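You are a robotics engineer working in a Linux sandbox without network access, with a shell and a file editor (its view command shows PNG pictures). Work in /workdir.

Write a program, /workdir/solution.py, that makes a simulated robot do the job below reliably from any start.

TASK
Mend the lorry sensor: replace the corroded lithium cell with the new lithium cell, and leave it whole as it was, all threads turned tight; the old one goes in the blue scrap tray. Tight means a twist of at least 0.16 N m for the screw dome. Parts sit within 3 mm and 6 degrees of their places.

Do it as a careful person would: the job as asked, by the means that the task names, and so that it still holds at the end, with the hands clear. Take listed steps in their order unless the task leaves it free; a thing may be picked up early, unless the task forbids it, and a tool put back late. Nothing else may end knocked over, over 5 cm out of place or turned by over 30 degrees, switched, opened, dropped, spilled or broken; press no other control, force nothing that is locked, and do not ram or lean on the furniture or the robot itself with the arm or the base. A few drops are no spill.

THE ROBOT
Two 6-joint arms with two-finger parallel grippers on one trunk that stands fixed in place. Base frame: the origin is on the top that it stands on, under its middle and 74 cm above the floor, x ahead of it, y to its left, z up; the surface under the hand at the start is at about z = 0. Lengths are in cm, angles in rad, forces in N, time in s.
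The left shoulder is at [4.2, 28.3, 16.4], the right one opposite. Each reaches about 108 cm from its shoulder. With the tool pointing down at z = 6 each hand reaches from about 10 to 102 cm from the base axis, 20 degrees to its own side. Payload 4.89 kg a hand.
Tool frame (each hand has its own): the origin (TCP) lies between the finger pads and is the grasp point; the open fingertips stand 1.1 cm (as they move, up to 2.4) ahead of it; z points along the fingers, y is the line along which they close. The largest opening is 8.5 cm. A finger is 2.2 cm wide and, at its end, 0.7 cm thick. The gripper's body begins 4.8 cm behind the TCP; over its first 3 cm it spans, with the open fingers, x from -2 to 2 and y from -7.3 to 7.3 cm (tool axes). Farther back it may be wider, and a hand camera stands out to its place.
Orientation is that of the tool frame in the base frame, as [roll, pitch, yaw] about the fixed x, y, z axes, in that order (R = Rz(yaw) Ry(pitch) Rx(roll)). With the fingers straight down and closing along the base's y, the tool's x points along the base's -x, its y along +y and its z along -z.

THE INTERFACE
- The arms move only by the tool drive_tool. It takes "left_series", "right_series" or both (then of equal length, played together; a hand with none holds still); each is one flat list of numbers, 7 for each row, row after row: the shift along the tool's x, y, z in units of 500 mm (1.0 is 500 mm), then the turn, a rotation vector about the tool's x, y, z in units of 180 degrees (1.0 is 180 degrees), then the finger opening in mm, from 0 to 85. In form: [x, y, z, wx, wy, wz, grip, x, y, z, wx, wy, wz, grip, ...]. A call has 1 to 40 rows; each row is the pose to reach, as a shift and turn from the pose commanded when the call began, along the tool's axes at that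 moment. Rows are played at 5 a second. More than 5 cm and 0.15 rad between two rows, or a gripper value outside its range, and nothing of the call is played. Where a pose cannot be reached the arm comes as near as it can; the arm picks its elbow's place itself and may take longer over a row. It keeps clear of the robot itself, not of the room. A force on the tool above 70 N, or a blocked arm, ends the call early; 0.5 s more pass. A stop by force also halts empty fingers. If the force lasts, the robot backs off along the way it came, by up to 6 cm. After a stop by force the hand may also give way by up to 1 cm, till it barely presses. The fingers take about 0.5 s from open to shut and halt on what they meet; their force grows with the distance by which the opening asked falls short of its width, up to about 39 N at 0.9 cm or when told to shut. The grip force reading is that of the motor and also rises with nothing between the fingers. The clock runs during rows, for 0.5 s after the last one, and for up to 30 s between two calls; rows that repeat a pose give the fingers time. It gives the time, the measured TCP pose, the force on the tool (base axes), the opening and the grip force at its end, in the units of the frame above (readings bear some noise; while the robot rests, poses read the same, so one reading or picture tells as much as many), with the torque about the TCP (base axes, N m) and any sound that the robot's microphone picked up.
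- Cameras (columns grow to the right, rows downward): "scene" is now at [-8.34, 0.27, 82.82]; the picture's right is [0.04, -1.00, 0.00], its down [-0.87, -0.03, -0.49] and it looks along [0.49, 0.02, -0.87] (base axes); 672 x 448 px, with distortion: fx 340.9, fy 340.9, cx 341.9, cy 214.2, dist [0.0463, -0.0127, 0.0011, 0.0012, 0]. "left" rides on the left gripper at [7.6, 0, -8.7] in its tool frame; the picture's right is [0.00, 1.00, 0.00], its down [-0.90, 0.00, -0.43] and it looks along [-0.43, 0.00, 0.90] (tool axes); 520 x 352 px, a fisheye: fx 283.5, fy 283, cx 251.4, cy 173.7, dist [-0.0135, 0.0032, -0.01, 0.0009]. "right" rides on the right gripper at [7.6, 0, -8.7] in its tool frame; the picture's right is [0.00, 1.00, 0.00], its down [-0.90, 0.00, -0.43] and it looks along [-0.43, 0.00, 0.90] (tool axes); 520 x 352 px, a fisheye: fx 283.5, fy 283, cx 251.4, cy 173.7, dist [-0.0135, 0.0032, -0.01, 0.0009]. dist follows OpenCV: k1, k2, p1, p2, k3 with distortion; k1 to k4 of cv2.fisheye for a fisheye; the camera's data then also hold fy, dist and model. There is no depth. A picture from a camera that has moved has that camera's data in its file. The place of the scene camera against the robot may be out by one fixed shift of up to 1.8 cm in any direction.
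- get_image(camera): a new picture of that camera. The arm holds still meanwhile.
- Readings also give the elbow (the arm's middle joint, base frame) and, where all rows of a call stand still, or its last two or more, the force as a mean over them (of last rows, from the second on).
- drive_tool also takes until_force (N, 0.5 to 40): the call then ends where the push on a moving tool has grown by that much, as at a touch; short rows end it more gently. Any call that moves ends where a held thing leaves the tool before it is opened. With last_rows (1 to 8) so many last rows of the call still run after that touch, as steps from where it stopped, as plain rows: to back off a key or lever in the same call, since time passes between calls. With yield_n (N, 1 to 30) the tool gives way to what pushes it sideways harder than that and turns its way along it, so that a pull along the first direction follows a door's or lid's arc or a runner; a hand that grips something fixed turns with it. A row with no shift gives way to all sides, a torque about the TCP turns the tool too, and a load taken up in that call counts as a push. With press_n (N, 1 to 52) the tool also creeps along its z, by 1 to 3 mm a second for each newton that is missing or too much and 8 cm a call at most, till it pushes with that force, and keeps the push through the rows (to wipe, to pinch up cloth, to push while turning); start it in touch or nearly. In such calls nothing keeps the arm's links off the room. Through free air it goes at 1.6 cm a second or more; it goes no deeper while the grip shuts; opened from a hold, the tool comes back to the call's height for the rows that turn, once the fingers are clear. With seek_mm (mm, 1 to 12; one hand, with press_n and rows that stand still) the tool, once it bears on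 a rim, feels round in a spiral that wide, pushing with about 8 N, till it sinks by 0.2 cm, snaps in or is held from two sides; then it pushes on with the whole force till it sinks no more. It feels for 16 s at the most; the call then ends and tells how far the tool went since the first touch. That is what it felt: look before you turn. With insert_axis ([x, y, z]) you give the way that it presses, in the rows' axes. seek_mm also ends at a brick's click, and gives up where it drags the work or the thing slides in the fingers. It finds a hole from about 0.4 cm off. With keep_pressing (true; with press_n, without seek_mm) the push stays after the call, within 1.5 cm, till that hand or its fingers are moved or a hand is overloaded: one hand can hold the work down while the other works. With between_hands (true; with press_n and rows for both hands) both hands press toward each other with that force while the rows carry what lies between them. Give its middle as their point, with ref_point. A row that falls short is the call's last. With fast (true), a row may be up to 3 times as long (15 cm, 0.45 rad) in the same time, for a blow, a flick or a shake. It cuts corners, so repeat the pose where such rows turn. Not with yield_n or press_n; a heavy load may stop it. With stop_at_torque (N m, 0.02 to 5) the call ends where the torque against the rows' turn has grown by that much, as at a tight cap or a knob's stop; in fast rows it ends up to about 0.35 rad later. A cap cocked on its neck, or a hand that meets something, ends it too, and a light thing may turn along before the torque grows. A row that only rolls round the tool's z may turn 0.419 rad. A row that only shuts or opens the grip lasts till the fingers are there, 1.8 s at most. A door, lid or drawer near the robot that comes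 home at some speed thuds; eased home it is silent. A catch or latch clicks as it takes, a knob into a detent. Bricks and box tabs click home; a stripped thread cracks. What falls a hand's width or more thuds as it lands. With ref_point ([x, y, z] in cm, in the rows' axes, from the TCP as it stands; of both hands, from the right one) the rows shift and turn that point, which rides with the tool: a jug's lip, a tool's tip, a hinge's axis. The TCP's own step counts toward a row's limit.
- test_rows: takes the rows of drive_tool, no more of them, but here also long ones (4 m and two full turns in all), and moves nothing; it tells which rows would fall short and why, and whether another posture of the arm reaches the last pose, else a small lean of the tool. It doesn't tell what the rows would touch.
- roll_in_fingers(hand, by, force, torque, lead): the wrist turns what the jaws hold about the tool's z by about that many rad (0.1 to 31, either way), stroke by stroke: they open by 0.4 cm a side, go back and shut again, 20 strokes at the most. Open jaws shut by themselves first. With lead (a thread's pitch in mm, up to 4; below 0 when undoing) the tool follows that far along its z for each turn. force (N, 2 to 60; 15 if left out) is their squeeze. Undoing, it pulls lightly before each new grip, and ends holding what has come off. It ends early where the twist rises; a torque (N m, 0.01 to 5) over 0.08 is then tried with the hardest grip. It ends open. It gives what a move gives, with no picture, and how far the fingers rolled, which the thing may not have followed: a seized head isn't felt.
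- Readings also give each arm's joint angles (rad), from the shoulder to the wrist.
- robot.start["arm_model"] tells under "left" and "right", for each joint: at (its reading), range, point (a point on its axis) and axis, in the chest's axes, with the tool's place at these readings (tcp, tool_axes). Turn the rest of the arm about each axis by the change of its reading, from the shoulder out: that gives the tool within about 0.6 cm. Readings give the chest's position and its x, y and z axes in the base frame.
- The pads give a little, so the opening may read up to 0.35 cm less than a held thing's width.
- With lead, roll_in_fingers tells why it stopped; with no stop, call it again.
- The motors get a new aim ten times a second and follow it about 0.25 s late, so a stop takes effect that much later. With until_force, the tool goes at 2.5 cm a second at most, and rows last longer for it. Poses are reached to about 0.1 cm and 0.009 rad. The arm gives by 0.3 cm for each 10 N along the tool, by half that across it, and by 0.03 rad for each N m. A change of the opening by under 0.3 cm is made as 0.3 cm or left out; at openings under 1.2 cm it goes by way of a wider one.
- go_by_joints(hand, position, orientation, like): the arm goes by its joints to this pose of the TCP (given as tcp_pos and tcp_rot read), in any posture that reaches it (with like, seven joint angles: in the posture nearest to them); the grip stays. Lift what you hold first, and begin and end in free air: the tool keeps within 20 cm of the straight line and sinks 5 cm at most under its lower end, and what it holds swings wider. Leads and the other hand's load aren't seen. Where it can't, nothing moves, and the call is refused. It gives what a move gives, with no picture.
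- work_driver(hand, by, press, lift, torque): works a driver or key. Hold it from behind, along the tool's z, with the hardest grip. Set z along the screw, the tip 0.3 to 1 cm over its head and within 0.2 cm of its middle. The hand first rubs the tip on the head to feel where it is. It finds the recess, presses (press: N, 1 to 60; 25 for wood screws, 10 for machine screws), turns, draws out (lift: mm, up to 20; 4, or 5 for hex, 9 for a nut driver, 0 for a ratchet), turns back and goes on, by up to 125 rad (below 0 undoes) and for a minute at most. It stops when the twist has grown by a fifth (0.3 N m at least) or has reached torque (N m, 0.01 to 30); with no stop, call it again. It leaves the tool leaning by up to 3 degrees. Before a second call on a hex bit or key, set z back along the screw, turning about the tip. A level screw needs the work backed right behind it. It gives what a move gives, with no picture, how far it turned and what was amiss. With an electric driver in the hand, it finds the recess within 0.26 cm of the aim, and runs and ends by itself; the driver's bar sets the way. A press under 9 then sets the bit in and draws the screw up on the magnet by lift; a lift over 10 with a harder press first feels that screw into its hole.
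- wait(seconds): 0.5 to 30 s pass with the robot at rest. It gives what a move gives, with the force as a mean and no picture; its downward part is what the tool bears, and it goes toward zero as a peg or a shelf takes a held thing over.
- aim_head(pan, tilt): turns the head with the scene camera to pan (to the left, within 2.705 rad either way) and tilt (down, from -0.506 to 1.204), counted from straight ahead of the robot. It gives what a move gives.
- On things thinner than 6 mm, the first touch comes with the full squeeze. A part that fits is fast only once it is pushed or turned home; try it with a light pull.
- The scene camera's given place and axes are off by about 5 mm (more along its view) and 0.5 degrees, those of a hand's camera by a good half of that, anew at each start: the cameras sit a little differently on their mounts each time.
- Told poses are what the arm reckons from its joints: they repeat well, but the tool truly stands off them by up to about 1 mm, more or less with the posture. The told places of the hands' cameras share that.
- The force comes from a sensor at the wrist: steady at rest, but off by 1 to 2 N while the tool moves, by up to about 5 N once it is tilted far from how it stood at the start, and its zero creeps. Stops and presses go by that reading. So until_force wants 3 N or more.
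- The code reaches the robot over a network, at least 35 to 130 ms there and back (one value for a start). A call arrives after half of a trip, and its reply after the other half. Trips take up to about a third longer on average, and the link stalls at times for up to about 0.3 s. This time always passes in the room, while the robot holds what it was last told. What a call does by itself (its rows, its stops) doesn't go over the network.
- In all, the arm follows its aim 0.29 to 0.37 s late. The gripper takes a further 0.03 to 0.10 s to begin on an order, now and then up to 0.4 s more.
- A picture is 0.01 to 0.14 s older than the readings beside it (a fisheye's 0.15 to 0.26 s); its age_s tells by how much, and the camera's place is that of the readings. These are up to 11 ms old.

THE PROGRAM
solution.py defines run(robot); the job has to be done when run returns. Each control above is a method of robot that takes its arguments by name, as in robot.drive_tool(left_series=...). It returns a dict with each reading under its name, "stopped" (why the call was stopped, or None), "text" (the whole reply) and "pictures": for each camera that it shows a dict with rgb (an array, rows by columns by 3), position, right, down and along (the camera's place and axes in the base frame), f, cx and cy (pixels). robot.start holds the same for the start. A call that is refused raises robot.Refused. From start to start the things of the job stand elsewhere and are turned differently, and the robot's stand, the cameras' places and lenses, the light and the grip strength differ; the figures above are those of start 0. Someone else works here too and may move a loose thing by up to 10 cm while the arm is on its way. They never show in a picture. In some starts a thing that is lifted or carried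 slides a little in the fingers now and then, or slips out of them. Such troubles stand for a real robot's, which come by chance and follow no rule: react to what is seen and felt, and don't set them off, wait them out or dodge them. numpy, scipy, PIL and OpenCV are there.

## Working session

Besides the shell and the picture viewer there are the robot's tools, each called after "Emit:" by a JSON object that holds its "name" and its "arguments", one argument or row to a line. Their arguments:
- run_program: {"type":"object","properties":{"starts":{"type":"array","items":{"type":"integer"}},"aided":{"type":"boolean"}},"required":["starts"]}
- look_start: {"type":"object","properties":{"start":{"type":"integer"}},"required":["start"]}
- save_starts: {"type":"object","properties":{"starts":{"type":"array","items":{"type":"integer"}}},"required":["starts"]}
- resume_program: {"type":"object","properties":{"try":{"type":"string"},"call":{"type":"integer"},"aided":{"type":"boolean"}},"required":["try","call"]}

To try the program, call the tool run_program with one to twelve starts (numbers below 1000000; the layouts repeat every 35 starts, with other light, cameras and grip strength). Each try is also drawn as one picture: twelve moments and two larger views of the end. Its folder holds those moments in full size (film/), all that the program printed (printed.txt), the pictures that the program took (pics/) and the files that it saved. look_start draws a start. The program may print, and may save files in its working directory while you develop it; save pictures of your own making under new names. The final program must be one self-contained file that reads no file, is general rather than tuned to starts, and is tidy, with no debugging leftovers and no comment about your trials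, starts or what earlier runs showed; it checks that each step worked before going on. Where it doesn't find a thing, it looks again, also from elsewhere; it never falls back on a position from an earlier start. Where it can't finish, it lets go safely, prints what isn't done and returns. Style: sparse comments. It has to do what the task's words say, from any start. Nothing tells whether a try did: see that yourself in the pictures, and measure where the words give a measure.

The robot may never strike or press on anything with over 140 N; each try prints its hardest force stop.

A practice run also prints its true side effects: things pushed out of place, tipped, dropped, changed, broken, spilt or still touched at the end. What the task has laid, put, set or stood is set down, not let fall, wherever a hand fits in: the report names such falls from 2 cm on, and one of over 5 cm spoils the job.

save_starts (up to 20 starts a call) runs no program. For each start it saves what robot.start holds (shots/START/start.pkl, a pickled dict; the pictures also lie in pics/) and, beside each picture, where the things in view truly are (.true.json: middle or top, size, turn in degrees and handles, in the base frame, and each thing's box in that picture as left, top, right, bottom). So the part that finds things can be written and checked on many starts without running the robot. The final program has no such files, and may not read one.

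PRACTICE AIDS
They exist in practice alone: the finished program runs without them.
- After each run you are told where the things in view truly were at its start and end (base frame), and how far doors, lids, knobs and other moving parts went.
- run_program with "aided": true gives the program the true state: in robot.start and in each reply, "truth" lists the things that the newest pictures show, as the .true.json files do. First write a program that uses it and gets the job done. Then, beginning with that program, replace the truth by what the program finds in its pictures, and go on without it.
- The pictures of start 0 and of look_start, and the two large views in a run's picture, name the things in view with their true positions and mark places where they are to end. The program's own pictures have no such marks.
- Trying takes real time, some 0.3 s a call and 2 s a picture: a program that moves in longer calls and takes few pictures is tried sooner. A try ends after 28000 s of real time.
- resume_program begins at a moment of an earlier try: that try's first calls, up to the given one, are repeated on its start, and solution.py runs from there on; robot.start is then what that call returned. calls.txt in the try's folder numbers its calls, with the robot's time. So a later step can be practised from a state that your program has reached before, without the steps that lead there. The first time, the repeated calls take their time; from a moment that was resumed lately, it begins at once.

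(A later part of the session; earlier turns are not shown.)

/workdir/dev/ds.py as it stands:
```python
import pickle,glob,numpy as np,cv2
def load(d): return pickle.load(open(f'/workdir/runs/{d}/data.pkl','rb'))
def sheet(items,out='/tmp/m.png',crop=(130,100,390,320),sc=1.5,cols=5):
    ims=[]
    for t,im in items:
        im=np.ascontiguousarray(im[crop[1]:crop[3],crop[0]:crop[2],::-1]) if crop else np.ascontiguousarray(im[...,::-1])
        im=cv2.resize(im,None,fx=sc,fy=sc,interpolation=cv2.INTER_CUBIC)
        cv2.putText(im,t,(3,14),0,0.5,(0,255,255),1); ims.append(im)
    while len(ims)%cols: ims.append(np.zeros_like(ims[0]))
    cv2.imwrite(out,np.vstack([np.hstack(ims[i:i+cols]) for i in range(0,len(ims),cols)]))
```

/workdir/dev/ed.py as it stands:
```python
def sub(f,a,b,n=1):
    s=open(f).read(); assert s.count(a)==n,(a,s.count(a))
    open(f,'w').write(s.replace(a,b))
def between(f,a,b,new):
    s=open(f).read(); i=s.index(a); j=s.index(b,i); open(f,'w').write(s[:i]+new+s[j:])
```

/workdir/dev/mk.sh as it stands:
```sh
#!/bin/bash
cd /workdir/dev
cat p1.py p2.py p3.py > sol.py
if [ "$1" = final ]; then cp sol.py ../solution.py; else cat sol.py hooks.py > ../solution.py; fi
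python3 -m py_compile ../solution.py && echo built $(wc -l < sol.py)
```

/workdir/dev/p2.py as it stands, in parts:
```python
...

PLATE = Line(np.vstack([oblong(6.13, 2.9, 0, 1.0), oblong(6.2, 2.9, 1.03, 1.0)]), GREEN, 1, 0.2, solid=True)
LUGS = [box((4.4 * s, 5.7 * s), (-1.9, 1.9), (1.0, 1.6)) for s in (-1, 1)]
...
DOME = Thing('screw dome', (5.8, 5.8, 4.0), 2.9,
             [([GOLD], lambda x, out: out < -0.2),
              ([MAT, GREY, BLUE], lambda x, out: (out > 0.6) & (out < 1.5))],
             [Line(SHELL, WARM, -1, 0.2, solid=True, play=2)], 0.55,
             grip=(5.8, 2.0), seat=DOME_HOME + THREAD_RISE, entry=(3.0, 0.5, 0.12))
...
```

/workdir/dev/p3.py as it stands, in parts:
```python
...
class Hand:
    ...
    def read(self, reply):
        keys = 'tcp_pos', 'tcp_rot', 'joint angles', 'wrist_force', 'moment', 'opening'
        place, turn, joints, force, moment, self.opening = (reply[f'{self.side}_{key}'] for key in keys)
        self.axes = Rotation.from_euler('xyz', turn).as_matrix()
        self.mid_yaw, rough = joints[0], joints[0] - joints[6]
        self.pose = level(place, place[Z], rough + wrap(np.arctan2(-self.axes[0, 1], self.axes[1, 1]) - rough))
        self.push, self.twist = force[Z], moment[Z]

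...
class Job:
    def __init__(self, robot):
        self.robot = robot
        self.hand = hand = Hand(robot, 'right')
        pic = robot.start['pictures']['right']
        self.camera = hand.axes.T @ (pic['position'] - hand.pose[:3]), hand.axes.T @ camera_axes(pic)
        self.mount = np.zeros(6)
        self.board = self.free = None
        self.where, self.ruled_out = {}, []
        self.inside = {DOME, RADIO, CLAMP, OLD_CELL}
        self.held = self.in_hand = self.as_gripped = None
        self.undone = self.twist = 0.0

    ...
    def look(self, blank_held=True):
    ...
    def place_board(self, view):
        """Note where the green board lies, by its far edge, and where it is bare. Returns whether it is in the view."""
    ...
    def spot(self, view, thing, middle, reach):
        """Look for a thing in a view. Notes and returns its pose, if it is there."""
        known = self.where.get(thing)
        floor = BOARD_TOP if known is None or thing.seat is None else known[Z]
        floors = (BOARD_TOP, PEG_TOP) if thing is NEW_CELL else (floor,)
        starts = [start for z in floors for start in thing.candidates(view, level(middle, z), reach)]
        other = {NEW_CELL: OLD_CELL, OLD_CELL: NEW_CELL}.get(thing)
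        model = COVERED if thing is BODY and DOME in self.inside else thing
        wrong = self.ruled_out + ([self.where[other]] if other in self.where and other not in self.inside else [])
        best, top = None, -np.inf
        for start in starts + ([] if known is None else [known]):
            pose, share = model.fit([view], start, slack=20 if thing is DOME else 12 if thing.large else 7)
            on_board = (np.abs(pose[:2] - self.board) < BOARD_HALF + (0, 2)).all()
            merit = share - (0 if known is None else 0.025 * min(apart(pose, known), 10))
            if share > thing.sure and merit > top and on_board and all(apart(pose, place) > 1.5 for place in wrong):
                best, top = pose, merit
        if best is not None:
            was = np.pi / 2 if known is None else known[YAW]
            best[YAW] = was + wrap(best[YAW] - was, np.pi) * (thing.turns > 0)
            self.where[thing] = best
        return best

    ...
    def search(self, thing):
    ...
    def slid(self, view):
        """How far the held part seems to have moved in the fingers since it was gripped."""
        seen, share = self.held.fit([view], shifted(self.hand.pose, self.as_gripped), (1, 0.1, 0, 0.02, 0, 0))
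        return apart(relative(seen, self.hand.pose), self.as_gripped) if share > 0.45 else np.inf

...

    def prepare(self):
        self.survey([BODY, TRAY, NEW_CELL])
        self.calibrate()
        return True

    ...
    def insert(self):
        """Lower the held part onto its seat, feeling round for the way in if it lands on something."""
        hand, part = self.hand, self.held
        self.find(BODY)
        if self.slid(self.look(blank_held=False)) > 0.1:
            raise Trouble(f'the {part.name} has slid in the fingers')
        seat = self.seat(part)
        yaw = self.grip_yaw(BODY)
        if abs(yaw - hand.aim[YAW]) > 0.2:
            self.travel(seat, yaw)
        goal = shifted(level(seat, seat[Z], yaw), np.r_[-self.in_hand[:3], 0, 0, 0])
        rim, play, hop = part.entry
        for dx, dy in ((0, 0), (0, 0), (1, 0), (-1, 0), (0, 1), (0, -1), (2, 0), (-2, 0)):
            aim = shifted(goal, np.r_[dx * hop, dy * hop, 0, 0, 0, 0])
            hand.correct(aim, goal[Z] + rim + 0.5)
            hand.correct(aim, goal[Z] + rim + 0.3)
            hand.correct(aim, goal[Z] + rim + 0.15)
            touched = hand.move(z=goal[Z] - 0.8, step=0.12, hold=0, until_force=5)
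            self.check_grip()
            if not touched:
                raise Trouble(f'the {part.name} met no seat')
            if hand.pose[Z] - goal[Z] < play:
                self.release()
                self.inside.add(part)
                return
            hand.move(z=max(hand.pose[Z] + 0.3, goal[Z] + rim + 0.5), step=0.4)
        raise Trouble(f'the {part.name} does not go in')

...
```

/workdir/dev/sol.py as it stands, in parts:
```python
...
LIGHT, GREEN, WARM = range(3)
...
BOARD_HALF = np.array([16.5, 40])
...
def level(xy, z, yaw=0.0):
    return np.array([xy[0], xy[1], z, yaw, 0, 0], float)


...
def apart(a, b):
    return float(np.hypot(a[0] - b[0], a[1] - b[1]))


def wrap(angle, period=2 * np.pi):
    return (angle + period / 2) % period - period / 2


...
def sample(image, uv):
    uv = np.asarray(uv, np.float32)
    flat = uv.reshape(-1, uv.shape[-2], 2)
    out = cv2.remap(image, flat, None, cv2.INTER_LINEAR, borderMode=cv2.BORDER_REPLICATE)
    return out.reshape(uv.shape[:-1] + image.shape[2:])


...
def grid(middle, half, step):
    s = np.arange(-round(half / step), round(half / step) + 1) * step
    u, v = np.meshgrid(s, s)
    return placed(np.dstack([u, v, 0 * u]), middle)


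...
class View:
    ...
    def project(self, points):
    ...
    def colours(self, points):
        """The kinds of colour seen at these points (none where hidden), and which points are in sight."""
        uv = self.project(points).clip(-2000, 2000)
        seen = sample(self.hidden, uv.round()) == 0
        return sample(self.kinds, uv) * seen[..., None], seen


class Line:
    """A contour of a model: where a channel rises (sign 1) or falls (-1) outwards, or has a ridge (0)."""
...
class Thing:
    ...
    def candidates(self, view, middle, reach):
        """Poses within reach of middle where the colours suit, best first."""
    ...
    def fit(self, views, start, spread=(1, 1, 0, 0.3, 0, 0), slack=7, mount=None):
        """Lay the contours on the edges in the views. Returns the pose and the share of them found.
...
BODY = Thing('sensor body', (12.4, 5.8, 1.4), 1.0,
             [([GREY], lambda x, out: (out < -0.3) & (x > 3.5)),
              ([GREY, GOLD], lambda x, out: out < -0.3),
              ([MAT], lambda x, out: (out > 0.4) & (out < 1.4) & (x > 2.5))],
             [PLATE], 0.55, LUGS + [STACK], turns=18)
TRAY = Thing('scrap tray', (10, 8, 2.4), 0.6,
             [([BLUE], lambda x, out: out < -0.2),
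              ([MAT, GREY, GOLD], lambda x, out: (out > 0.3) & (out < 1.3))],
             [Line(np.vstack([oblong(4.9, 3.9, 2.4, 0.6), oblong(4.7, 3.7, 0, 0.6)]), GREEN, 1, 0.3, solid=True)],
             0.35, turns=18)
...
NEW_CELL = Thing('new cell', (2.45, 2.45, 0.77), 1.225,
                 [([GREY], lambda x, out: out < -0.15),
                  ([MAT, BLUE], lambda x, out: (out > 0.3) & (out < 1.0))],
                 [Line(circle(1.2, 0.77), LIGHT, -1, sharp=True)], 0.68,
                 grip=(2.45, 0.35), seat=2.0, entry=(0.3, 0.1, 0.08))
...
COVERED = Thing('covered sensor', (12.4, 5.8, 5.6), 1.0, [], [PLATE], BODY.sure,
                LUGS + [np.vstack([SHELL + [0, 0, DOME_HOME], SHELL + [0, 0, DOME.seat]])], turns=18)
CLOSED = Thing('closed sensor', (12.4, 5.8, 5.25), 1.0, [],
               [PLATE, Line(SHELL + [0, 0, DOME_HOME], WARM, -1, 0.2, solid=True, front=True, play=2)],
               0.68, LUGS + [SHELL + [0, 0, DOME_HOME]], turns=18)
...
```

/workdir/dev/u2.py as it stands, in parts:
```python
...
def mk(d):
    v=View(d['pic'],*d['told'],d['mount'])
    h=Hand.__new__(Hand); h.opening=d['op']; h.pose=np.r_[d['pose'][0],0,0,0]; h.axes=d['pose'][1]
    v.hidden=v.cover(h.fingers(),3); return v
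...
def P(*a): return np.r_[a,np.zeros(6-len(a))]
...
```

Emit:
{"name": "run_program", "arguments": {
  "starts": [222,216,212,202],
  "aided": true
}}

```text
start 222: the program ran to its end; ended at 483 s after 308 calls; force stops 0; side effects: none; picture: runs/027_start222/film.png
truly, at the start (base frame, cm): lorry sensor body middle [40.4, 8.3, 3.2], turned -95.0 degrees; new lithium cell middle [37.7, -5.0, 2.3], turned -90.0 degrees; screw dome middle [40.4, 8.3, 4.4], turned -95.0 degrees; blue scrap tray top [29.8, -16.1, 1.5], turned -90.0 degrees; lorry sensor leaflet middle [59.8, 9.0, 13.3], turned -90.0 degrees; scrap tray middle [29.8, -16.1, 2.3], turned -90.0 degrees; green parts board middle [31.6, 9.9, 1.0], turned -90.0 degrees
truly, at the end (base frame, cm): lorry sensor body middle [40.5, 8.4, 3.2], turned -94.0 degrees; new lithium cell middle [40.5, 8.5, 3.5], turned -93.0 degrees; screw dome middle [40.5, 8.4, 4.4], turned -93.0 degrees; corroded lithium cell middle [29.8, -16.2, 1.9], turned -94.0 degrees; blue scrap tray top [29.8, -16.1, 1.5], turned -90.0 degrees; scrap tray middle [29.8, -16.1, 2.3], turned -90.0 degrees; green parts board middle [31.6, 9.9, 1.0], turned -90.0 degrees; lorry sensor leaflet middle [59.8, 9.0, 13.3], turned -90.0 degrees
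t=304 TROUBLE the fingers did not close on the radio board
The sensor is mended, its dome tightened to 0.49 N m; the corroded cell is in the tray.
t=483 pics 66

start 216: the program ran to its end; ended at 449 s after 293 calls; force stops 0; side effects: none; picture: runs/027_start216/film.png
truly, at the start (base frame, cm): lorry sensor body middle [25.6, 9.0, 3.2], turned -71.0 degrees; new lithium cell middle [37.7, -6.9, 2.3], turned -89.0 degrees; screw dome middle [25.6, 9.0, 4.4], turned -71.0 degrees; blue scrap tray top [29.9, -18.1, 1.5], turned -89.0 degrees; lorry sensor leaflet middle [59.8, 9.0, 13.3], turned -90.0 degrees; green parts board middle [31.5, 8.0, 1.0], turned -89.0 degrees; scrap tray middle [29.9, -18.1, 2.3], turned -89.0 degrees
truly, at the end (base frame, cm): lorry sensor body middle [25.7, 9.3, 3.2], turned -69.0 degrees; new lithium cell middle [25.8, 9.3, 3.5], turned -68.0 degrees; screw dome middle [25.7, 9.3, 4.4], turned -68.0 degrees; corroded lithium cell middle [30.1, -18.2, 1.9], turned -71.0 degrees; blue scrap tray top [30.0, -18.1, 1.5], turned -89.0 degrees; scrap tray middle [30.0, -18.1, 2.3], turned -89.0 degrees; green parts board middle [31.5, 8.0, 1.0], turned -89.0 degrees; lorry sensor leaflet middle [59.8, 9.0, 13.3], turned -90.0 degrees
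The sensor is mended, its dome tightened to 0.49 N m; the corroded cell is in the tray.
t=449 pics 63

start 212: the program ran to its end; ended at 440 s after 291 calls; force stops 0; side effects: none; picture: runs/027_start212/film.png
truly, at the start (base frame, cm): lorry sensor body middle [37.2, 7.7, 3.2], turned -47.0 degrees; new lithium cell middle [39.0, -6.0, 2.3], turned -90.0 degrees; screw dome middle [37.2, 7.7, 4.4], turned -47.0 degrees; blue scrap tray top [29.3, -5.7, 1.5], turned -99.0 degrees; lorry sensor leaflet middle [59.8, 9.0, 13.3], turned -90.0 degrees; green parts board middle [33.0, 9.0, 1.0], turned -90.0 degrees; scrap tray middle [29.3, -5.7, 2.3], turned -99.0 degrees
truly, at the end (base frame, cm): lorry sensor body middle [37.4, 7.8, 3.2], turned -46.0 degrees; new lithium cell middle [37.4, 7.8, 3.5], turned -44.0 degrees; screw dome middle [37.4, 7.8, 4.4], turned -55.0 degrees; corroded lithium cell middle [29.3, -5.7, 1.9], turned -47.0 degrees; blue scrap tray top [29.3, -5.7, 1.5], turned -99.0 degrees; scrap tray middle [29.3, -5.7, 2.3], turned -99.0 degrees; green parts board middle [33.0, 9.0, 1.0], turned -90.0 degrees; lorry sensor leaflet middle [59.8, 9.0, 13.3], turned -90.0 degrees
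The sensor is mended, its dome tightened to 0.44 N m; the corroded cell is in the tray.
t=440 pics 62

start 202: the program ran to its end; ended at 459 s after 294 calls; force stops 0; side effects: none; picture: runs/027_start202/film.png
truly, at the start (base frame, cm): lorry sensor body middle [42.5, 14.1, 3.2], turned -60.0 degrees; new lithium cell middle [39.0, -1.0, 2.3], turned -90.0 degrees; screw dome middle [42.5, 14.1, 4.4], turned -60.0 degrees; blue scrap tray top [29.3, -2.2, 1.5], turned -153.0 degrees; lorry sensor leaflet middle [59.8, 14.0, 13.3], turned -90.0 degrees; scrap tray middle [29.3, -2.2, 2.3], turned -153.0 degrees; green parts board middle [33.0, 14.0, 1.0], turned -90.0 degrees
truly, at the end (base frame, cm): lorry sensor body middle [42.7, 14.1, 3.2], turned -58.0 degrees; new lithium cell middle [42.7, 14.1, 3.5], turned -1.0 degrees; screw dome middle [42.7, 14.1, 4.4], turned -58.0 degrees; corroded lithium cell middle [29.4, -2.4, 1.9], turned -66.0 degrees; blue scrap tray top [29.3, -2.2, 1.5], turned -153.0 degrees; scrap tray middle [29.3, -2.2, 2.3], turned -153.0 degrees; green parts board middle [33.0, 14.0, 1.0], turned -90.0 degrees; lorry sensor leaflet middle [59.8, 14.0, 13.3], turned -90.0 degrees
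The sensor is mended, its dome tightened to 0.46 N m; the corroded cell is in the tray.
t=459 pics 63
```

```bash
cd /workdir/runs; awk '$1>290 && $1<315' 027_start222/log.txt | cut -c1-140; python3 - <<'E'
import glob,re,collections,numpy as np
S=collections.defaultdict(list)
for r in sorted(glob.glob('0[12]*/log.txt')):
    if r<'017': continue
    L=open(r).read().split('\n')
    for a,b in zip(L,L[1:]):
        if '= slid' in b:
            m=re.search(r'fit (.*) \[view(\d+)\].* ([\d.]+)$',a); S[m[1]].append((float(m[3]),float(b.split()[-1]),r[:12],m[2]))
for k,v in S.items():
    v.sort(); print(k,len(v),v[:3]); print('    slid',sorted([(x[1],x[2][-3:]) for x in v])[-6:])
E
```

```text
 290.3     = spot view42 sensor body [40.42  8.36  1.1   1.51] 12 -> [40.44  8.37  1.1   1.51]
 290.3         shares 0.89 0.44 0.85
 290.3    = find sensor body -> view42
 290.3      fit cell clamp [view42] [40.44  8.37  3.9   1.51] -> [40.38  8.39  3.9   1.51] 0.74
 290.3  > put_in radio board
 290.3   > locate radio board
 292.2     = spot view43 radio board [31.47 -0.59  1.1   1.52] 12 -> [31.44 -0.57  1.1   1.52]
 292.2         shares 0.66 0.60 0.87 0.89 0.58 0.64 0.91
 292.2    = find radio board -> view43
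 293.9      fit radio board [view43,view44] [31.44 -0.57  1.1   1.52] -> [31.44 -0.54  0.99  1.51] 0.94
 293.9      fit radio board [view43,view44] [31.44 -0.54  1.1   1.51] -> [31.46 -0.59  1.1   1.51] 0.93
 293.9   > pick radio board [31.46 -0.59  1.1   1.51]
 298.5        #200 {'until_force': 6} [31.4, -0.65, 4.17] y1.51 F [0.1, 0.0, 0.1] M 0.01 op 3.4  
 299.8        #201 {'until_force': 6} [31.41, -0.65, 3.85] y1.51 F [-0.1, 0.7, -0.1] M 0.0 op 3.4  
 301.9     = weigh -> -0.10
 304.0        #204  [31.49, -0.56, 3.77] y1.51 F [0.3, 0.0, -0.3] M 0.0 op 0.0  
 304.0     !! TROUBLE the fingers did not close on the radio board [31.49 -0.56  3.77  1.51] 
 304.0  > recover
 308.5  > put_in radio board
 308.5   > locate radio board
 309.6     = spot view45 radio board [31.46 -0.59  1.1   1.51] 12 -> [22.28 -2.84  1.1   1.73]
 309.6         shares 0.68 0.69 0.60 0.97 0.99 0.60
 311.5     = spot view46 radio board [22.28 -2.84  1.1   1.73] 12 -> [22.23 -2.79  1.1   1.72]
 311.5         shares 0.68 0.68 0.57 0.98 0.98 0.57 0.98
 311.5    = find radio board -> view46
 313.3      fit radio board [view46,view47] [22.23 -2.79  1.1   1.72] -> [22.22 -2.74  0.96  1.72] 0.97
 313.3      fit radio board [view46,view47] [22.22 -2.74  1.1   1.72] -> [22.26 -2.8   1.1   1.72] 0.89
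 313.3   > pick radio board [22.26 -2.8   1.1   1.72]
new cell 62 [(0.67, 0.06, '026_start216', '38'), (0.73, 0.03, '017_start102', '36'), (0.76, 0.04, '020_start114', '36')]
    slid [(0.06, '216'), (0.06, '216'), (0.07, '104'), (0.07, '129'), (0.09, '122'), (0.09, '202')]
cell clamp 64 [(0.57, 0.01, '020_start120', '45'), (0.62, 0.01, '021_start150', '42'), (0.63, 0.01, '017_start103', '42')]
    slid [(0.02, '216'), (0.02, '217'), (0.03, '104'), (0.03, '130'), (0.04, '212'), (0.16, '209')]
radio board 63 [(0.63, 0.25, '026_start215', '47'), (0.69, 0.02, '020_start114', '48'), (0.76, 0.17, '025_start202', '51')]
    slid [(0.02, '114'), (0.02, '120'), (0.02, '144'), (0.02, '208'), (0.17, '202'), (0.25, '215')]
screw dome 63 [(0.3, inf, '017_start110', '54'), (0.62, 0.0, '017_start106', '54'), (0.84, 0.02, '017_start104', '60')]
    slid [(0.06, '130'), (0.06, '202'), (0.06, '213'), (0.06, '222'), (0.07, '202'), (inf, '110')]
```

```bash
cd /workdir/dev; python3 - <<'E'
from ed import *
sub('p3.py','''        if self.slid(self.look(blank_held=False)) > 0.1:
''','''        if self.regripped.count(part) < 3 and self.slid(self.look(blank_held=False)) > 0.1:
            self.regripped.append(part)
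''')
sub('p3.py','''self.where, self.ruled_out = {}, []''','''self.where, self.ruled_out, self.regripped = {}, [], []''')
E
./mk.sh
```

```text
built 957
```

Emit:
{"name": "run_program", "arguments": {
  "starts": [224,225,226,227,228,229,230,231,232,233,234,235],
  "aided": true
}}

```text
start 224: the program ran to its end; ended at 439 s after 285 calls; force stops 0; side effects: none; picture: runs/028_start224/film.png
truly, at the start (base frame, cm): lorry sensor body middle [35.0, 3.2, 3.2], turned -139.0 degrees; new lithium cell middle [37.6, -10.8, 2.3], turned -90.0 degrees; screw dome middle [35.0, 3.2, 4.4], turned -139.0 degrees; blue scrap tray top [29.7, -21.9, 1.5], turned -90.0 degrees; lorry sensor leaflet middle [59.6, 11.2, 13.3], turned -90.0 degrees; scrap tray middle [29.7, -21.9, 2.3], turned -90.0 degrees; green parts board middle [31.6, 4.1, 1.0], turned -90.0 degrees
truly, at the end (base frame, cm): lorry sensor body middle [35.0, 3.2, 3.2], turned -137.0 degrees; new lithium cell middle [35.0, 3.2, 3.5], turned -137.0 degrees; screw dome middle [35.0, 3.2, 4.4], turned -136.0 degrees; corroded lithium cell middle [29.8, -21.9, 1.9], turned -138.0 degrees; blue scrap tray top [29.7, -21.9, 1.5], turned -90.0 degrees; scrap tray middle [29.7, -21.9, 2.3], turned -90.0 degrees; green parts board middle [31.6, 4.2, 1.0], turned -90.0 degrees
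The sensor is mended, its dome tightened to 0.58 N m; the corroded cell is in the tray.
t=439 pics 63

start 225: the program ran to its end; ended at 445 s after 299 calls; force stops 0; side effects: none; picture: runs/028_start225/film.png
truly, at the start (base frame, cm): lorry sensor body middle [37.2, -1.5, 3.2], turned -84.0 degrees; new lithium cell middle [39.0, -11.0, 2.3], turned -90.0 degrees; screw dome middle [37.2, -1.5, 4.4], turned -84.0 degrees; blue scrap tray top [31.0, -22.0, 1.5], turned -90.0 degrees; lorry sensor leaflet middle [59.8, 4.0, 13.3], turned -90.0 degrees; green parts board middle [33.0, 4.0, 1.0], turned -90.0 degrees; scrap tray middle [31.0, -22.0, 2.3], turned -90.0 degrees
truly, at the end (base frame, cm): lorry sensor body middle [37.4, -1.4, 3.2], turned -83.0 degrees; new lithium cell middle [37.5, -1.4, 3.5], turned -83.0 degrees; screw dome middle [37.4, -1.4, 4.4], turned -91.0 degrees; corroded lithium cell middle [30.9, -21.9, 1.9], turned -84.0 degrees; blue scrap tray top [31.0, -22.0, 1.5], turned -90.0 degrees; scrap tray middle [31.0, -22.0, 2.3], turned -90.0 degrees; green parts board middle [33.0, 4.0, 1.0], turned -90.0 degrees; lorry sensor leaflet middle [59.8, 4.0, 13.3], turned -90.0 degrees
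The sensor is mended, its dome tightened to 0.48 N m; the corroded cell is in the tray.
t=445 pics 63

start 226: the program ran to its end; ended at 476 s after 305 calls; force stops 0; side effects: none; picture: runs/028_start226/film.png
truly, at the start (base frame, cm): lorry sensor body middle [24.3, 5.8, 3.2], turned -56.0 degrees; new lithium cell middle [38.1, -8.8, 2.3], turned -89.0 degrees; screw dome middle [24.3, 5.8, 4.4], turned -56.0 degrees; blue scrap tray top [30.3, -19.9, 1.5], turned -89.0 degrees; lorry sensor leaflet middle [59.8, 9.0, 13.3], turned -90.0 degrees; scrap tray middle [30.3, -19.9, 2.3], turned -89.0 degrees; green parts board middle [31.9, 6.1, 1.0], turned -89.0 degrees
truly, at the end (base frame, cm): lorry sensor body middle [24.3, 6.2, 3.2], turned -53.0 degrees; new lithium cell middle [24.4, 6.2, 3.5], turned -52.0 degrees; screw dome middle [24.3, 6.2, 4.4], turned -52.0 degrees; corroded lithium cell middle [30.3, -19.9, 1.9], turned -64.0 degrees; blue scrap tray top [30.3, -19.9, 1.5], turned -89.0 degrees; scrap tray middle [30.3, -19.9, 2.3], turned -89.0 degrees; green parts board middle [31.9, 6.1, 1.0], turned -89.0 degrees; lorry sensor leaflet middle [59.8, 9.0, 13.3], turned -90.0 degrees
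The sensor is mended, its dome tightened to 0.43 N m; the corroded cell is in the tray.
t=476 pics 62

start 227: the program ran to its end; ended at 481 s after 317 calls; force stops 0; side effects: none; picture: runs/028_start227/film.png
truly, at the start (base frame, cm): lorry sensor body middle [26.7, 2.4, 3.2], turned -70.0 degrees; new lithium cell middle [37.9, -5.3, 2.3], turned -89.0 degrees; screw dome middle [26.7, 2.4, 4.4], turned -70.0 degrees; blue scrap tray top [30.0, -16.3, 1.5], turned -89.0 degrees; lorry sensor leaflet middle [59.8, 9.0, 13.3], turned -90.0 degrees; green parts board middle [31.7, 9.7, 1.0], turned -89.0 degrees; scrap tray middle [30.0, -16.3, 2.3], turned -89.0 degrees
truly, at the end (base frame, cm): lorry sensor body middle [26.5, 2.6, 3.2], turned -68.0 degrees; new lithium cell middle [26.5, 2.6, 3.5], turned -67.0 degrees; screw dome middle [26.5, 2.6, 4.4], turned -68.0 degrees; corroded lithium cell middle [29.9, -16.5, 1.9], turned -70.0 degrees; blue scrap tray top [30.0, -16.3, 1.5], turned -89.0 degrees; scrap tray middle [30.0, -16.3, 2.3], turned -89.0 degrees; green parts board middle [31.7, 9.7, 1.0], turned -89.0 degrees; lorry sensor leaflet middle [59.8, 9.0, 13.3], turned -90.0 degrees
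t=307 TROUBLE the radio board has slid in the fingers
The sensor is mended, its dome tightened to 0.52 N m; the corroded cell is in the tray.
t=481 pics 69

start 228: the program ran to its end; ended at 463 s after 284 calls; force stops 0; side effects: none; picture: runs/028_start228/film.png
truly, at the start (base frame, cm): lorry sensor body middle [32.7, 11.4, 3.2], turned -130.0 degrees; new lithium cell middle [37.1, -8.8, 2.3], turned -89.0 degrees; screw dome middle [32.7, 11.4, 4.4], turned -130.0 degrees; blue scrap tray top [29.4, -20.0, 1.5], turned -89.0 degrees; lorry sensor leaflet middle [59.6, 10.4, 13.3], turned -90.0 degrees; scrap tray middle [29.4, -20.0, 2.3], turned -89.0 degrees; green parts board middle [30.8, 6.1, 1.0], turned -89.0 degrees
truly, at the end (base frame, cm): lorry sensor body middle [32.8, 11.4, 3.2], turned -126.0 degrees; new lithium cell middle [32.7, 11.4, 3.5], turned -125.0 degrees; screw dome middle [32.8, 11.4, 4.4], turned -124.0 degrees; corroded lithium cell middle [29.4, -20.0, 1.9], turned -129.0 degrees; blue scrap tray top [29.4, -20.0, 1.5], turned -89.0 degrees; scrap tray middle [29.4, -20.0, 2.3], turned -89.0 degrees; green parts board middle [30.8, 6.1, 1.0], turned -89.0 degrees; lorry sensor leaflet middle [59.6, 10.4, 13.3], turned -90.0 degrees
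The sensor is mended, its dome tightened to 0.47 N m; the corroded cell is in the tray.
t=463 pics 62

start 229: the program ran to its end; ended at 454 s after 286 calls; force stops 0; side effects: none; picture: runs/028_start229/film.png
truly, at the start (base frame, cm): lorry sensor body middle [25.3, -4.1, 3.2], turned -112.0 degrees; new lithium cell middle [37.2, -11.0, 2.3], turned -90.0 degrees; screw dome middle [25.3, -4.1, 4.4], turned -112.0 degrees; blue scrap tray top [29.3, -22.0, 1.5], turned -90.0 degrees; lorry sensor leaflet middle [59.9, 11.2, 13.3], turned -91.0 degrees; green parts board middle [31.2, 4.0, 1.0], turned -90.0 degrees
truly, at the end (base frame, cm): lorry sensor body middle [25.4, -4.2, 3.2], turned -110.0 degrees; new lithium cell middle [25.4, -4.2, 3.5], turned -110.0 degrees; screw dome middle [25.4, -4.2, 4.4], turned -109.0 degrees; corroded lithium cell middle [29.3, -22.1, 1.9], turned -112.0 degrees; blue scrap tray top [29.3, -22.0, 1.5], turned -90.0 degrees; scrap tray middle [29.3, -22.0, 2.3], turned -90.0 degrees; green parts board middle [31.2, 4.0, 1.0], turned -90.0 degrees
The sensor is mended, its dome tightened to 0.58 N m; the corroded cell is in the tray.
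t=454 pics 62

start 230: the program ran to its end; ended at 475 s after 298 calls; force stops 0; side effects: none; picture: runs/028_start230/film.png
truly, at the start (base frame, cm): lorry sensor body middle [26.8, 0.6, 3.2], turned -119.0 degrees; new lithium cell middle [37.9, -8.2, 2.3], turned -90.0 degrees; screw dome middle [26.8, 0.6, 4.4], turned -119.0 degrees; blue scrap tray top [30.0, -19.2, 1.5], turned -90.0 degrees; lorry sensor leaflet middle [59.8, 4.0, 13.3], turned -90.0 degrees; scrap tray middle [30.0, -19.2, 2.3], turned -90.0 degrees; green parts board middle [31.8, 6.8, 1.0], turned -90.0 degrees
truly, at the end (base frame, cm): lorry sensor body middle [26.8, 0.7, 3.2], turned -117.0 degrees; new lithium cell middle [26.8, 0.7, 3.5], turned -118.0 degrees; screw dome middle [26.8, 0.7, 4.4], turned -119.0 degrees; corroded lithium cell middle [29.9, -19.2, 1.9], turned -119.0 degrees; blue scrap tray top [30.0, -19.2, 1.5], turned -90.0 degrees; scrap tray middle [30.0, -19.2, 2.3], turned -90.0 degrees; green parts board middle [31.8, 6.8, 1.0], turned -90.0 degrees; lorry sensor leaflet middle [59.8, 4.0, 13.3], turned -90.0 degrees
t=14 TROUBLE the arm fell short of its aim
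The sensor is mended, its dome tightened to 0.43 N m; the corroded cell is in the tray.
t=475 pics 65

start 231: the program ran to its end; ended at 470 s after 297 calls; force stops 0; side effects: none; picture: runs/028_start231/film.png
truly, at the start (base frame, cm): lorry sensor body middle [37.6, 9.2, 3.2], turned -62.0 degrees; new lithium cell middle [38.5, -9.4, 2.3], turned -89.0 degrees; screw dome middle [37.6, 9.2, 4.4], turned -62.0 degrees; blue scrap tray top [30.6, -20.5, 1.5], turned -89.0 degrees; lorry sensor leaflet middle [59.8, 4.0, 13.3], turned -90.0 degrees; scrap tray middle [30.6, -20.5, 2.3], turned -89.0 degrees; green parts board middle [32.3, 5.5, 1.0], turned -89.0 degrees
truly, at the end (base frame, cm): lorry sensor body middle [37.6, 9.1, 3.2], turned -58.0 degrees; new lithium cell middle [37.6, 9.2, 3.5], turned -28.0 degrees; screw dome middle [37.6, 9.1, 4.4], turned -58.0 degrees; corroded lithium cell middle [30.6, -20.7, 1.9], turned -60.0 degrees; blue scrap tray top [30.6, -20.5, 1.5], turned -89.0 degrees; scrap tray middle [30.6, -20.5, 2.3], turned -89.0 degrees; green parts board middle [32.3, 5.5, 1.0], turned -89.0 degrees; lorry sensor leaflet middle [59.8, 4.0, 13.3], turned -90.0 degrees
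The sensor is mended, its dome tightened to 0.43 N m; the corroded cell is in the tray.
t=470 pics 63

start 232: the program ran to its end; ended at 488 s after 304 calls; force stops 0; side effects: none; picture: runs/028_start232/film.png
truly, at the start (base frame, cm): lorry sensor body middle [21.8, 8.2, 3.2], turned -81.0 degrees; new lithium cell middle [37.9, -6.7, 2.3], turned -89.0 degrees; screw dome middle [21.8, 8.2, 4.4], turned -81.0 degrees; blue scrap tray top [30.1, -17.8, 1.5], turned -89.0 degrees; lorry sensor leaflet middle [59.8, 9.0, 13.3], turned -90.0 degrees; scrap tray middle [30.1, -17.8, 2.3], turned -89.0 degrees; green parts board middle [31.6, 8.2, 1.0], turned -89.0 degrees
truly, at the end (base frame, cm): lorry sensor body middle [21.7, 8.3, 3.2], turned -79.0 degrees; new lithium cell middle [21.7, 8.4, 3.5], turned -77.0 degrees; screw dome middle [21.7, 8.3, 4.4], turned -89.0 degrees; corroded lithium cell middle [30.2, -17.8, 1.9], turned -80.0 degrees; blue scrap tray top [30.1, -17.8, 1.5], turned -89.0 degrees; scrap tray middle [30.1, -17.8, 2.3], turned -89.0 degrees; green parts board middle [31.6, 8.2, 1.0], turned -89.0 degrees; lorry sensor leaflet middle [59.8, 9.0, 13.3], turned -90.0 degrees
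The sensor is mended, its dome tightened to 0.45 N m; the corroded cell is in the tray.
t=488 pics 62

start 233: the program ran to its end; ended at 487 s after 322 calls; force stops 0; side effects: none; picture: runs/028_start233/film.png
truly, at the start (base frame, cm): lorry sensor body middle [34.0, 8.2, 3.2], turned -81.0 degrees; new lithium cell middle [38.3, -2.6, 2.3], turned -91.0 degrees; screw dome middle [34.0, 8.2, 4.4], turned -81.0 degrees; blue scrap tray top [30.2, -13.5, 1.5], turned -91.0 degrees; lorry sensor leaflet middle [59.8, 14.0, 13.3], turned -90.0 degrees; scrap tray middle [30.2, -13.5, 2.3], turned -91.0 degrees
truly, at the end (base frame, cm): lorry sensor body middle [34.1, 8.3, 3.2], turned -79.0 degrees; new lithium cell middle [34.1, 8.4, 3.5], turned -80.0 degrees; screw dome middle [34.1, 8.3, 4.4], turned -79.0 degrees; corroded lithium cell middle [28.7, -10.9, 1.9], turned -81.0 degrees; blue scrap tray top [30.2, -13.5, 1.5], turned -91.0 degrees; scrap tray middle [30.2, -13.5, 2.3], turned -91.0 degrees; green parts board middle [32.5, 12.5, 1.0], turned -91.0 degrees; lorry sensor leaflet middle [59.8, 14.0, 13.3], turned -90.0 degrees
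t=279 TROUBLE the cell clamp has slid in the fingers
The sensor is mended, its dome tightened to 0.41 N m; the corroded cell is in the tray.
t=487 pics 71

start 234: the program ran to its end; ended at 455 s after 292 calls; force stops 0; side effects: none; picture: runs/028_start234/film.png
truly, at the start (base frame, cm): lorry sensor body middle [32.4, 15.0, 3.2], turned -65.0 degrees; new lithium cell middle [37.3, -5.4, 2.3], turned -91.0 degrees; screw dome middle [32.4, 15.0, 4.4], turned -65.0 degrees; blue scrap tray top [29.1, -16.3, 1.5], turned -91.0 degrees; lorry sensor leaflet middle [60.3, 11.9, 13.3], turned -90.0 degrees; green parts board middle [31.5, 9.6, 1.0], turned -91.0 degrees; scrap tray middle [29.1, -16.3, 2.3], turned -91.0 degrees
truly, at the end (base frame, cm): lorry sensor body middle [32.4, 15.1, 3.2], turned -62.0 degrees; new lithium cell middle [32.5, 15.1, 3.5], turned -63.0 degrees; screw dome middle [32.4, 15.1, 4.4], turned -62.0 degrees; corroded lithium cell middle [29.3, -16.6, 1.9], turned -65.0 degrees; blue scrap tray top [29.1, -16.3, 1.5], turned -91.0 degrees; scrap tray middle [29.1, -16.3, 2.3], turned -91.0 degrees; green parts board middle [31.5, 9.7, 1.0], turned -91.0 degrees; lorry sensor leaflet middle [60.3, 11.9, 13.3], turned -90.0 degrees
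The sensor is mended, its dome tightened to 0.43 N m; the corroded cell is in the tray.
t=455 pics 63

start 235: the program ran to its end; ended at 462 s after 291 calls; force stops 0; side effects: none; picture: runs/028_start235/film.png
truly, at the start (base frame, cm): lorry sensor body middle [29.8, 17.0, 3.2], turned -137.0 degrees; new lithium cell middle [39.0, -6.0, 2.3], turned -90.0 degrees; screw dome middle [29.8, 17.0, 4.4], turned -137.0 degrees; blue scrap tray top [31.0, -17.0, 1.5], turned -90.0 degrees; lorry sensor leaflet middle [59.8, 9.0, 13.3], turned -90.0 degrees; green parts board middle [33.0, 9.0, 1.0], turned -90.0 degrees; scrap tray middle [31.0, -17.0, 2.3], turned -90.0 degrees
truly, at the end (base frame, cm): lorry sensor body middle [29.9, 17.1, 3.2], turned -136.0 degrees; new lithium cell middle [29.9, 17.2, 3.5], turned -135.0 degrees; screw dome middle [29.9, 17.1, 4.4], turned -135.0 degrees; corroded lithium cell middle [31.0, -17.1, 1.9], turned -137.0 degrees; blue scrap tray top [31.0, -17.0, 1.5], turned -90.0 degrees; scrap tray middle [31.0, -17.0, 2.3], turned -90.0 degrees; green parts board middle [33.0, 9.0, 1.0], turned -90.0 degrees; lorry sensor leaflet middle [59.8, 9.0, 13.3], turned -90.0 degrees
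The sensor is mended, its dome tightened to 0.43 N m; the corroded cell is in the tray.
t=462 pics 62
```

```bash
cd /workdir/runs; grep -B3 -A3 TROUBLE 028_start230/log.txt | cut -c1-420; for s in 225 232 224; do echo $s; grep -m5 "press_n" 028_start$s/log.txt | cut -c1-120; done; cd ../dev; python3 - <<'E'
import ds
for r in ('028_start225','028_start232','028_start224'):
    D=ds.load(r); last=None; out=[]
    for d in D:
        t=d['truth']
        if not t or 'screw dome' not in t or 'lorry sensor body' not in t: continue
        a,b=t['screw dome'],t['lorry sensor body']
        s=(round((a['yaw']-b['yaw']+180)%360-180), a['foot_top_z'][0], b['yaw'])
        if s!=last: out.append('%d@%.1f(b%d)'%s)
        last=s
    print(*out)
E
```

```text
   9.6   = spot view0 new cell [31.5  9. ] 43 -> [37.83 -8.69  1.1   1.57]
   9.6       shares 0.99 0.47 0.41 0.95 0.51 0.48 0.41
   9.6  > calibrate
  13.6   !! TROUBLE the arm fell short of its aim [25.08 40.74 18.66  1.25] t: 13.6
left_tcp_pos: [35.98, 46.02, 33.0]
left_tcp_rot: [-3.141, 0.0, -3.141]
left_wrist_force: [0.7, -0.3, 0.0]
225
  53.9      #32 {'press_n': 16} [37.23, -1.51, 6.08] y-2.15 F [-3.7, -1.8, 13.5] M 0.07 op 5.76  
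  55.9      #33 {'press_n': 16} [37.19, -1.43, 5.87] y-1.36 F [-4.0, 0.7, 15.2] M -0.06 op 5.76  
  60.4      #34 {'press_n': 10} [37.22, -1.7, 5.95] y1.05 F [-2.9, -2.2, 10.2] M -0.06 op 5.76  
  64.9      #35 {'press_n': 10} [37.44, -1.45, 6.03] y3.44 F [2.0, -0.7, 10.4] M -0.07 op 5.76  
  87.6      #47 {'press_n': 10} [37.31, -1.48, 6.42] y-2.15 F [-2.3, -1.5, 10.1] M 0.01 op 5.76  
232
  56.3      #32 {'press_n': 16} [21.77, 8.13, 6.05] y-1.80 F [-1.7, -0.5, 12.1] M -0.01 op 5.8  
  58.4      #33 {'press_n': 16} [21.75, 8.14, 5.68] y-1.00 F [0.7, -1.0, 14.7] M -0.02 op 5.71  
  63.0      #34 {'press_n': 10} [21.76, 8.11, 5.75] y1.40 F [2.0, -0.2, 9.3] M -0.03 op 5.71  
  67.5      #35 {'press_n': 10} [21.73, 8.14, 5.82] y3.80 F [2.1, 0.4, 11.5] M -0.06 op 5.71  
  91.9      #47 {'press_n': 10} [21.71, 8.14, 6.45] y-1.79 F [-1.0, -2.0, 8.5] M 0.0 op 5.76  
224
  50.7      #30 {'press_n': 16} [34.95, 3.25, 6.23] y-2.06 F [-2.9, -2.7, 15.5] M -0.02 op 5.8  
  52.9      #31 {'press_n': 16} [34.96, 3.25, 6.24] y-1.25 F [-2.5, 1.1, 17.0] M 0.05 op 5.8  
  57.3      #32 {'press_n': 10} [35.0, 3.2, 6.31] y1.14 F [-1.2, 4.3, 11.2] M -0.04 op 5.8  
  61.8      #33 {'press_n': 10} [34.97, 3.2, 6.39] y3.54 F [1.1, 0.6, 11.8] M -0.06 op 5.8  
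  84.4      #44 {'press_n': 10} [34.99, 3.12, 6.47] y-2.05 F [-1.0, -0.4, 8.2] M -0.01 op 5.75  
0@2.3(b-84) -45@2.5(b-84) -87@2.6(b-84) -87@6.2(b-84) -87@1.1(b-84) -88@1.1(b-83) 173@6.2(b-83) 172@2.6(b-83) -145@2.4(b-84) -8@2.3(b-83)
0@2.3(b-81) -51@2.5(b-80) -90@2.6(b-80) -90@6.2(b-80) -90@1.1(b-80) 170@6.2(b-80) 169@2.6(b-79) -150@2.4(b-80) -10@2.3(b-79)
0@2.3(b-139) -39@2.5(b-139) -78@2.6(b-139) -78@6.1(b-139) -78@1.1(b-139) -178@6.1(b-139) -178@2.6(b-139) -139@2.4(b-139) 1@2.3(b-137)
```

```bash
cd /workdir/runs; head -32 028_start230/log.txt | grep -v "^left\|^right" | cut -c1-160; cd ../dev; python3 - <<'E'
import ds,re
from u2 import *
D=ds.load('028_start230')
w=D[1]['where']; 
ds.sheet([(str(n),D[n]['pic']['rgb']) for n in (0,1)],crop=None,sc=1.3,cols=2)
E
```

```text
   6.4  > survey [sensor body,scrap tray,new cell]
   9.6   = spot view0 sensor body [31.5  9. ] 43 -> [22.45 50.44  1.1   0.  ]
   9.6       shares 0.88 0.66 0.60 0.64 0.89
   9.6   = spot view0 scrap tray [31.5  9. ] 43 -> [ 29.42 -19.4    1.1    1.57]
   9.6       shares 0.59
   9.6   = spot view0 new cell [31.5  9. ] 43 -> [37.83 -8.69  1.1   1.57]
   9.6       shares 0.99 0.47 0.41 0.95 0.51 0.48 0.41
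   9.6  > calibrate
  13.6   !! TROUBLE the arm fell short of its aim [25.08 40.74 18.66  1.25] t: 13.6
  13.6  > recover
  13.6  > survey [sensor body,scrap tray,new cell]
  16.5   = spot view1 sensor body [31.5   7.75] 43 -> [26.4   0.57  1.1   1.06]
  16.5       shares 0.82 0.70 0.70 0.69 0.77
  16.5   = spot view1 scrap tray [31.5   7.75] 43 -> [ 29.47 -19.5    1.1    1.59]
  16.5       shares 0.72 0.44
  16.5   = spot view1 new cell [31.5   7.75] 43 -> [37.9  -8.85  1.1   1.57]
  16.5       shares 0.93 0.47 0.52 0.41 0.97 0.49 0.49 0.44 0.97
  16.5  > calibrate
  39.6     fit closed sensor [view2,view3,view4,view5,view6,view7,view8] [26.4   0.57  1.1   1.06] -> [26.79  0.6   1.1   1.06] 0.88
  39.6  > unscrew
  45.1    = spot view9 sensor body [26.79  0.6   1.1   1.06] 12 -> [26.75  0.59  1.1   1.06]
  45.1        shares 0.99 0.99
  45.1   = find sensor body -> view9
```

View /tmp/m.png

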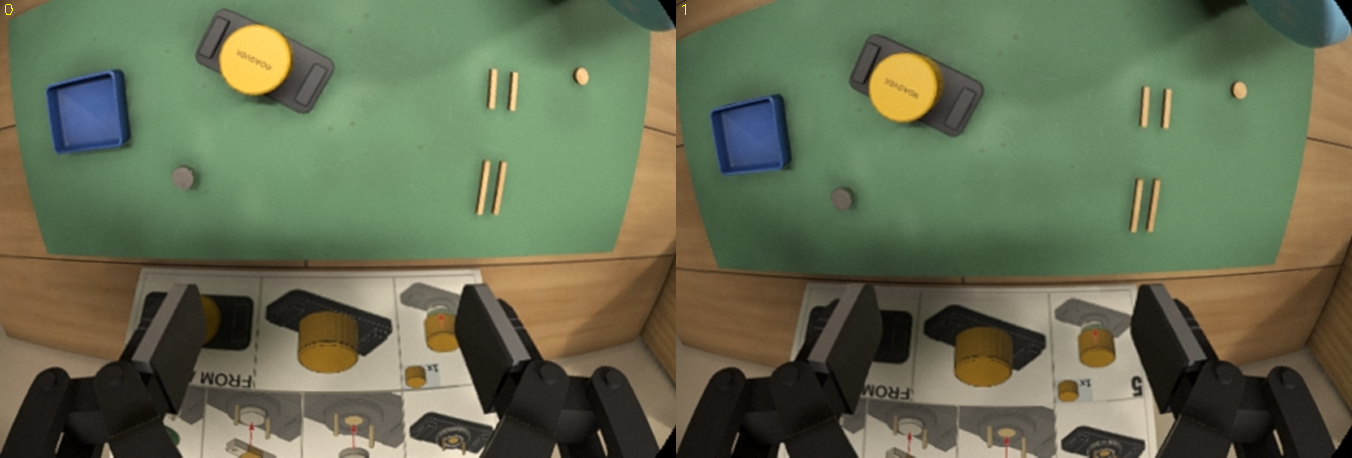

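```bash
cd /workdir/dev; cat > u7.py <<'E'
from u2 import *
import glob,os,re
runs=[os.path.basename(r) for p in sys.argv[1:] for r in sorted(glob.glob(f'/workdir/runs/{p}*')) if os.path.exists(r+'/data.pkl')]
def job(r):
    D=ds.load(r); v=mk(D[0]); W=D[12]['where']
    j=Job.__new__(Job); j.place_board(v); out=[]
    for thing,model in ((BODY,COVERED),(BODY,CLOSED),(TRAY,TRAY),(NEW_CELL,NEW_CELL)):
        t=f=0;fp=None
        for z in ((1.1,1.9) if thing is NEW_CELL else (1.1,)):
          for st in thing.candidates(v,level(j.board,z),43):
            p,s=model.fit([v],st,slack=12 if thing.large else 7)
            if apart(p,W[thing.name])<1.5: t=max(t,s)
            elif s>f and (np.abs(p[:2]-j.board)<BOARD_HALF+1.5-thing.half[1]).all(): f,fp=s,(p[:2]-j.board).round(0)
        out.append((t,f,fp))
    return r,out
from multiprocessing import Pool
with Pool(2) as p: R=p.map(job,runs)
for k,n in enumerate(('covered','closed','tray','cell')):
    print(n,'true min',sorted((round(o[k][0],2),r[-3:]) for r,o in R)[:4],'false max',sorted(((round(o[k][1],2),r[-3:],str(o[k][2])) for r,o in R))[-4:], 'margin',sorted(round(o[k][0]-o[k][1],2) for r,o in R)[:3])
E
time python3 u7.py 017 020 021 022 025 026 028
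```

```text
multiprocessing.pool.RemoteTraceback: 
"""
Traceback (most recent call last):
  File "/workdir/dev/u7.py", line 5, in job
    D=ds.load(r); v=mk(D[0]); W=D[12]['where']
                       ~^^^
IndexError: list index out of range
"""

The above exception was the direct cause of the following exception:

Traceback (most recent call last):
  File "/workdir/dev/u7.py", line 17, in <module>
    with Pool(2) as p: R=p.map(job,runs)
                         ~~~~~^^^^^^^^^^
IndexError: list index out of range

real	0m46.281s
user	1m26.190s
sys	0m1.904s
```

```bash
cd /workdir/dev; sed -i "s/D=ds.load(r); v=mk(D\[0\]); W=D\[12\]\['where'\]/D=ds.load(r); v=mk(D[0]); W=D[min(12,len(D)-1)]['where']/; s/if os.path.exists(r+'\/data.pkl')\]/if os.path.exists(r+'\/data.pkl') and os.path.getsize(r+'\/data.pkl')>5e6]/" u7.py; time python3 u7.py 017 020 021 022 025 026 028 2>&1 | tail -8
```

```text
covered true min [(0.66, '111'), (0.68, '227'), (0.77, '127'), (0.78, '223')] false max [(0, '232', 'None'), (0, '233', 'None'), (0, '234', 'None'), (0, '235', 'None')] margin [0.66, 0.68, 0.77]
closed true min [(0.63, '127'), (0.72, '217'), (0.74, '227'), (0.76, '228')] false max [(0, '232', 'None'), (0, '233', 'None'), (0, '234', 'None'), (0, '235', 'None')] margin [0.63, 0.72, 0.74]
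tray true min [(0.48, '203'), (0.48, '218'), (0.52, '109'), (0.52, '235')] false max [(0.29, '226', '[ -2. -24.]'), (0.32, '144', '[-8. -8.]'), (0.34, '214', '[-7. -8.]'), (0.35, '220', '[-7. -7.]')] margin [0.3, 0.31, 0.36]
cell true min [(0.84, '106'), (0.87, '203'), (0.91, '113'), (0.92, '104')] false max [(0.63, '215', '[ 1. -5.]'), (0.64, '119', '[-2. -6.]'), (0.69, '214', '[-17.  37.]'), (0.7, '116', '[-17.  33.]')] margin [0.25, 0.26, 0.28]
real	0m47.132s
user	1m31.799s
sys	0m1.285s
```

```bash
cd /workdir/dev; python3 - <<'E'
from ed import *
sub('p3.py','''< BOARD_HALF + (0, 2)).all()''','''< BOARD_HALF + 1.2 - thing.half[1]).all()''')
sub('p3.py','''    def prepare(self):
''','''    def prepare(self):
        self.where = {}
''')
sub('p2.py','''PLATE = Line(''','''def lettering(view, pose):
    """The turn from the dome's x axis to the word on its top; zero where it can't be made out."""
    points = grid(pose + [0, 0, DOME.height, 0, 0, 0], 2.2, 0.05)
    light = sample(view.linear, view.project(points))[..., LIGHT]
    x, y, _ = np.moveaxis(grid(np.zeros(6), 2.2, 0.05), -1, 0)
    ink = cv2.morphologyEx(light, cv2.MORPH_BLACKHAT, np.ones((7, 7))) ** 2 * (np.hypot(x, y) < 2.0)
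    moments = ink * view.colours(points)[1] * (x + 1j * y) ** 2
    return np.angle(moments.sum()) / 2 if abs(moments.sum()) > 0.5 * np.abs(moments).sum() else 0.0


PLATE = Line(''')
E
./mk.sh; cat > u8.py <<'E'
from u2 import *
import glob,os,re
runs=[os.path.basename(r) for p in sys.argv[1:] for r in sorted(glob.glob(f'/workdir/runs/{p}*')) if os.path.exists(r+'/data.pkl')]
E=[];items=[]
for r in runs:
    D=ds.load(r); seen=set()
    for l in open(f'/workdir/runs/{r}/log.txt'):
        m=re.search(r'fit screw dome \[view(\d+),view(\d+)\] \[(.*)\] -> \[(.*)\] ([\d.]+)',l)
        if not m: continue
        st=P(*map(float,m[4].split()))
        if st[2]!=1.1: continue
        d=D[int(m[1])]; t=(d['truth'] or {}).get('screw dome')
        if not t: continue
        a=lettering(mk(d),st)
        e=np.degrees(wrap(st[3]+a-np.radians(t['yaw']),np.pi))
        E.append('%s:%.0f%s'%(r[-3:],e,'*' if a==0 else ''))
        if abs(e)>4 or a==0: items.append((E[-1],d['pic']['rgb']))
print(*E)
if items: ds.sheet(items[:10],crop=(150,120,370,330),sc=1.2)
E
python3 u8.py 023 025 026 027 028
```

```text
built 968
200:-1 200:1 201:-0 201:80* 202:-0 202:-1 204:-2 204:-1 205:0 205:1 206:-2 206:-2 208:-1 208:-0 209:-1 209:0 200:-0 200:-1 201:0 201:1 201:1 202:0 202:-0 203:1 203:1 212:-1 212:-2 213:-1 213:-0 214:-0 214:-1 215:-1 215:-0 216:-0 216:-2 217:-0 217:0 218:1 218:-0 219:-1 219:-2 220:1 220:-1 221:0 221:-0 222:1 223:-1 223:-1 202:-0 202:-0 212:-0 212:0 216:-0 216:-1 222:1 222:0 224:1 224:-1 225:-2 225:-0 225:-0 226:-1 226:0 226:0 227:-0 227:1 228:1 228:-1 229:-0 229:-0 230:-1 230:-1 231:1 231:-0 232:-0 232:-1 233:-1 233:1 234:-0 234:-3 235:-1 235:-2
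```

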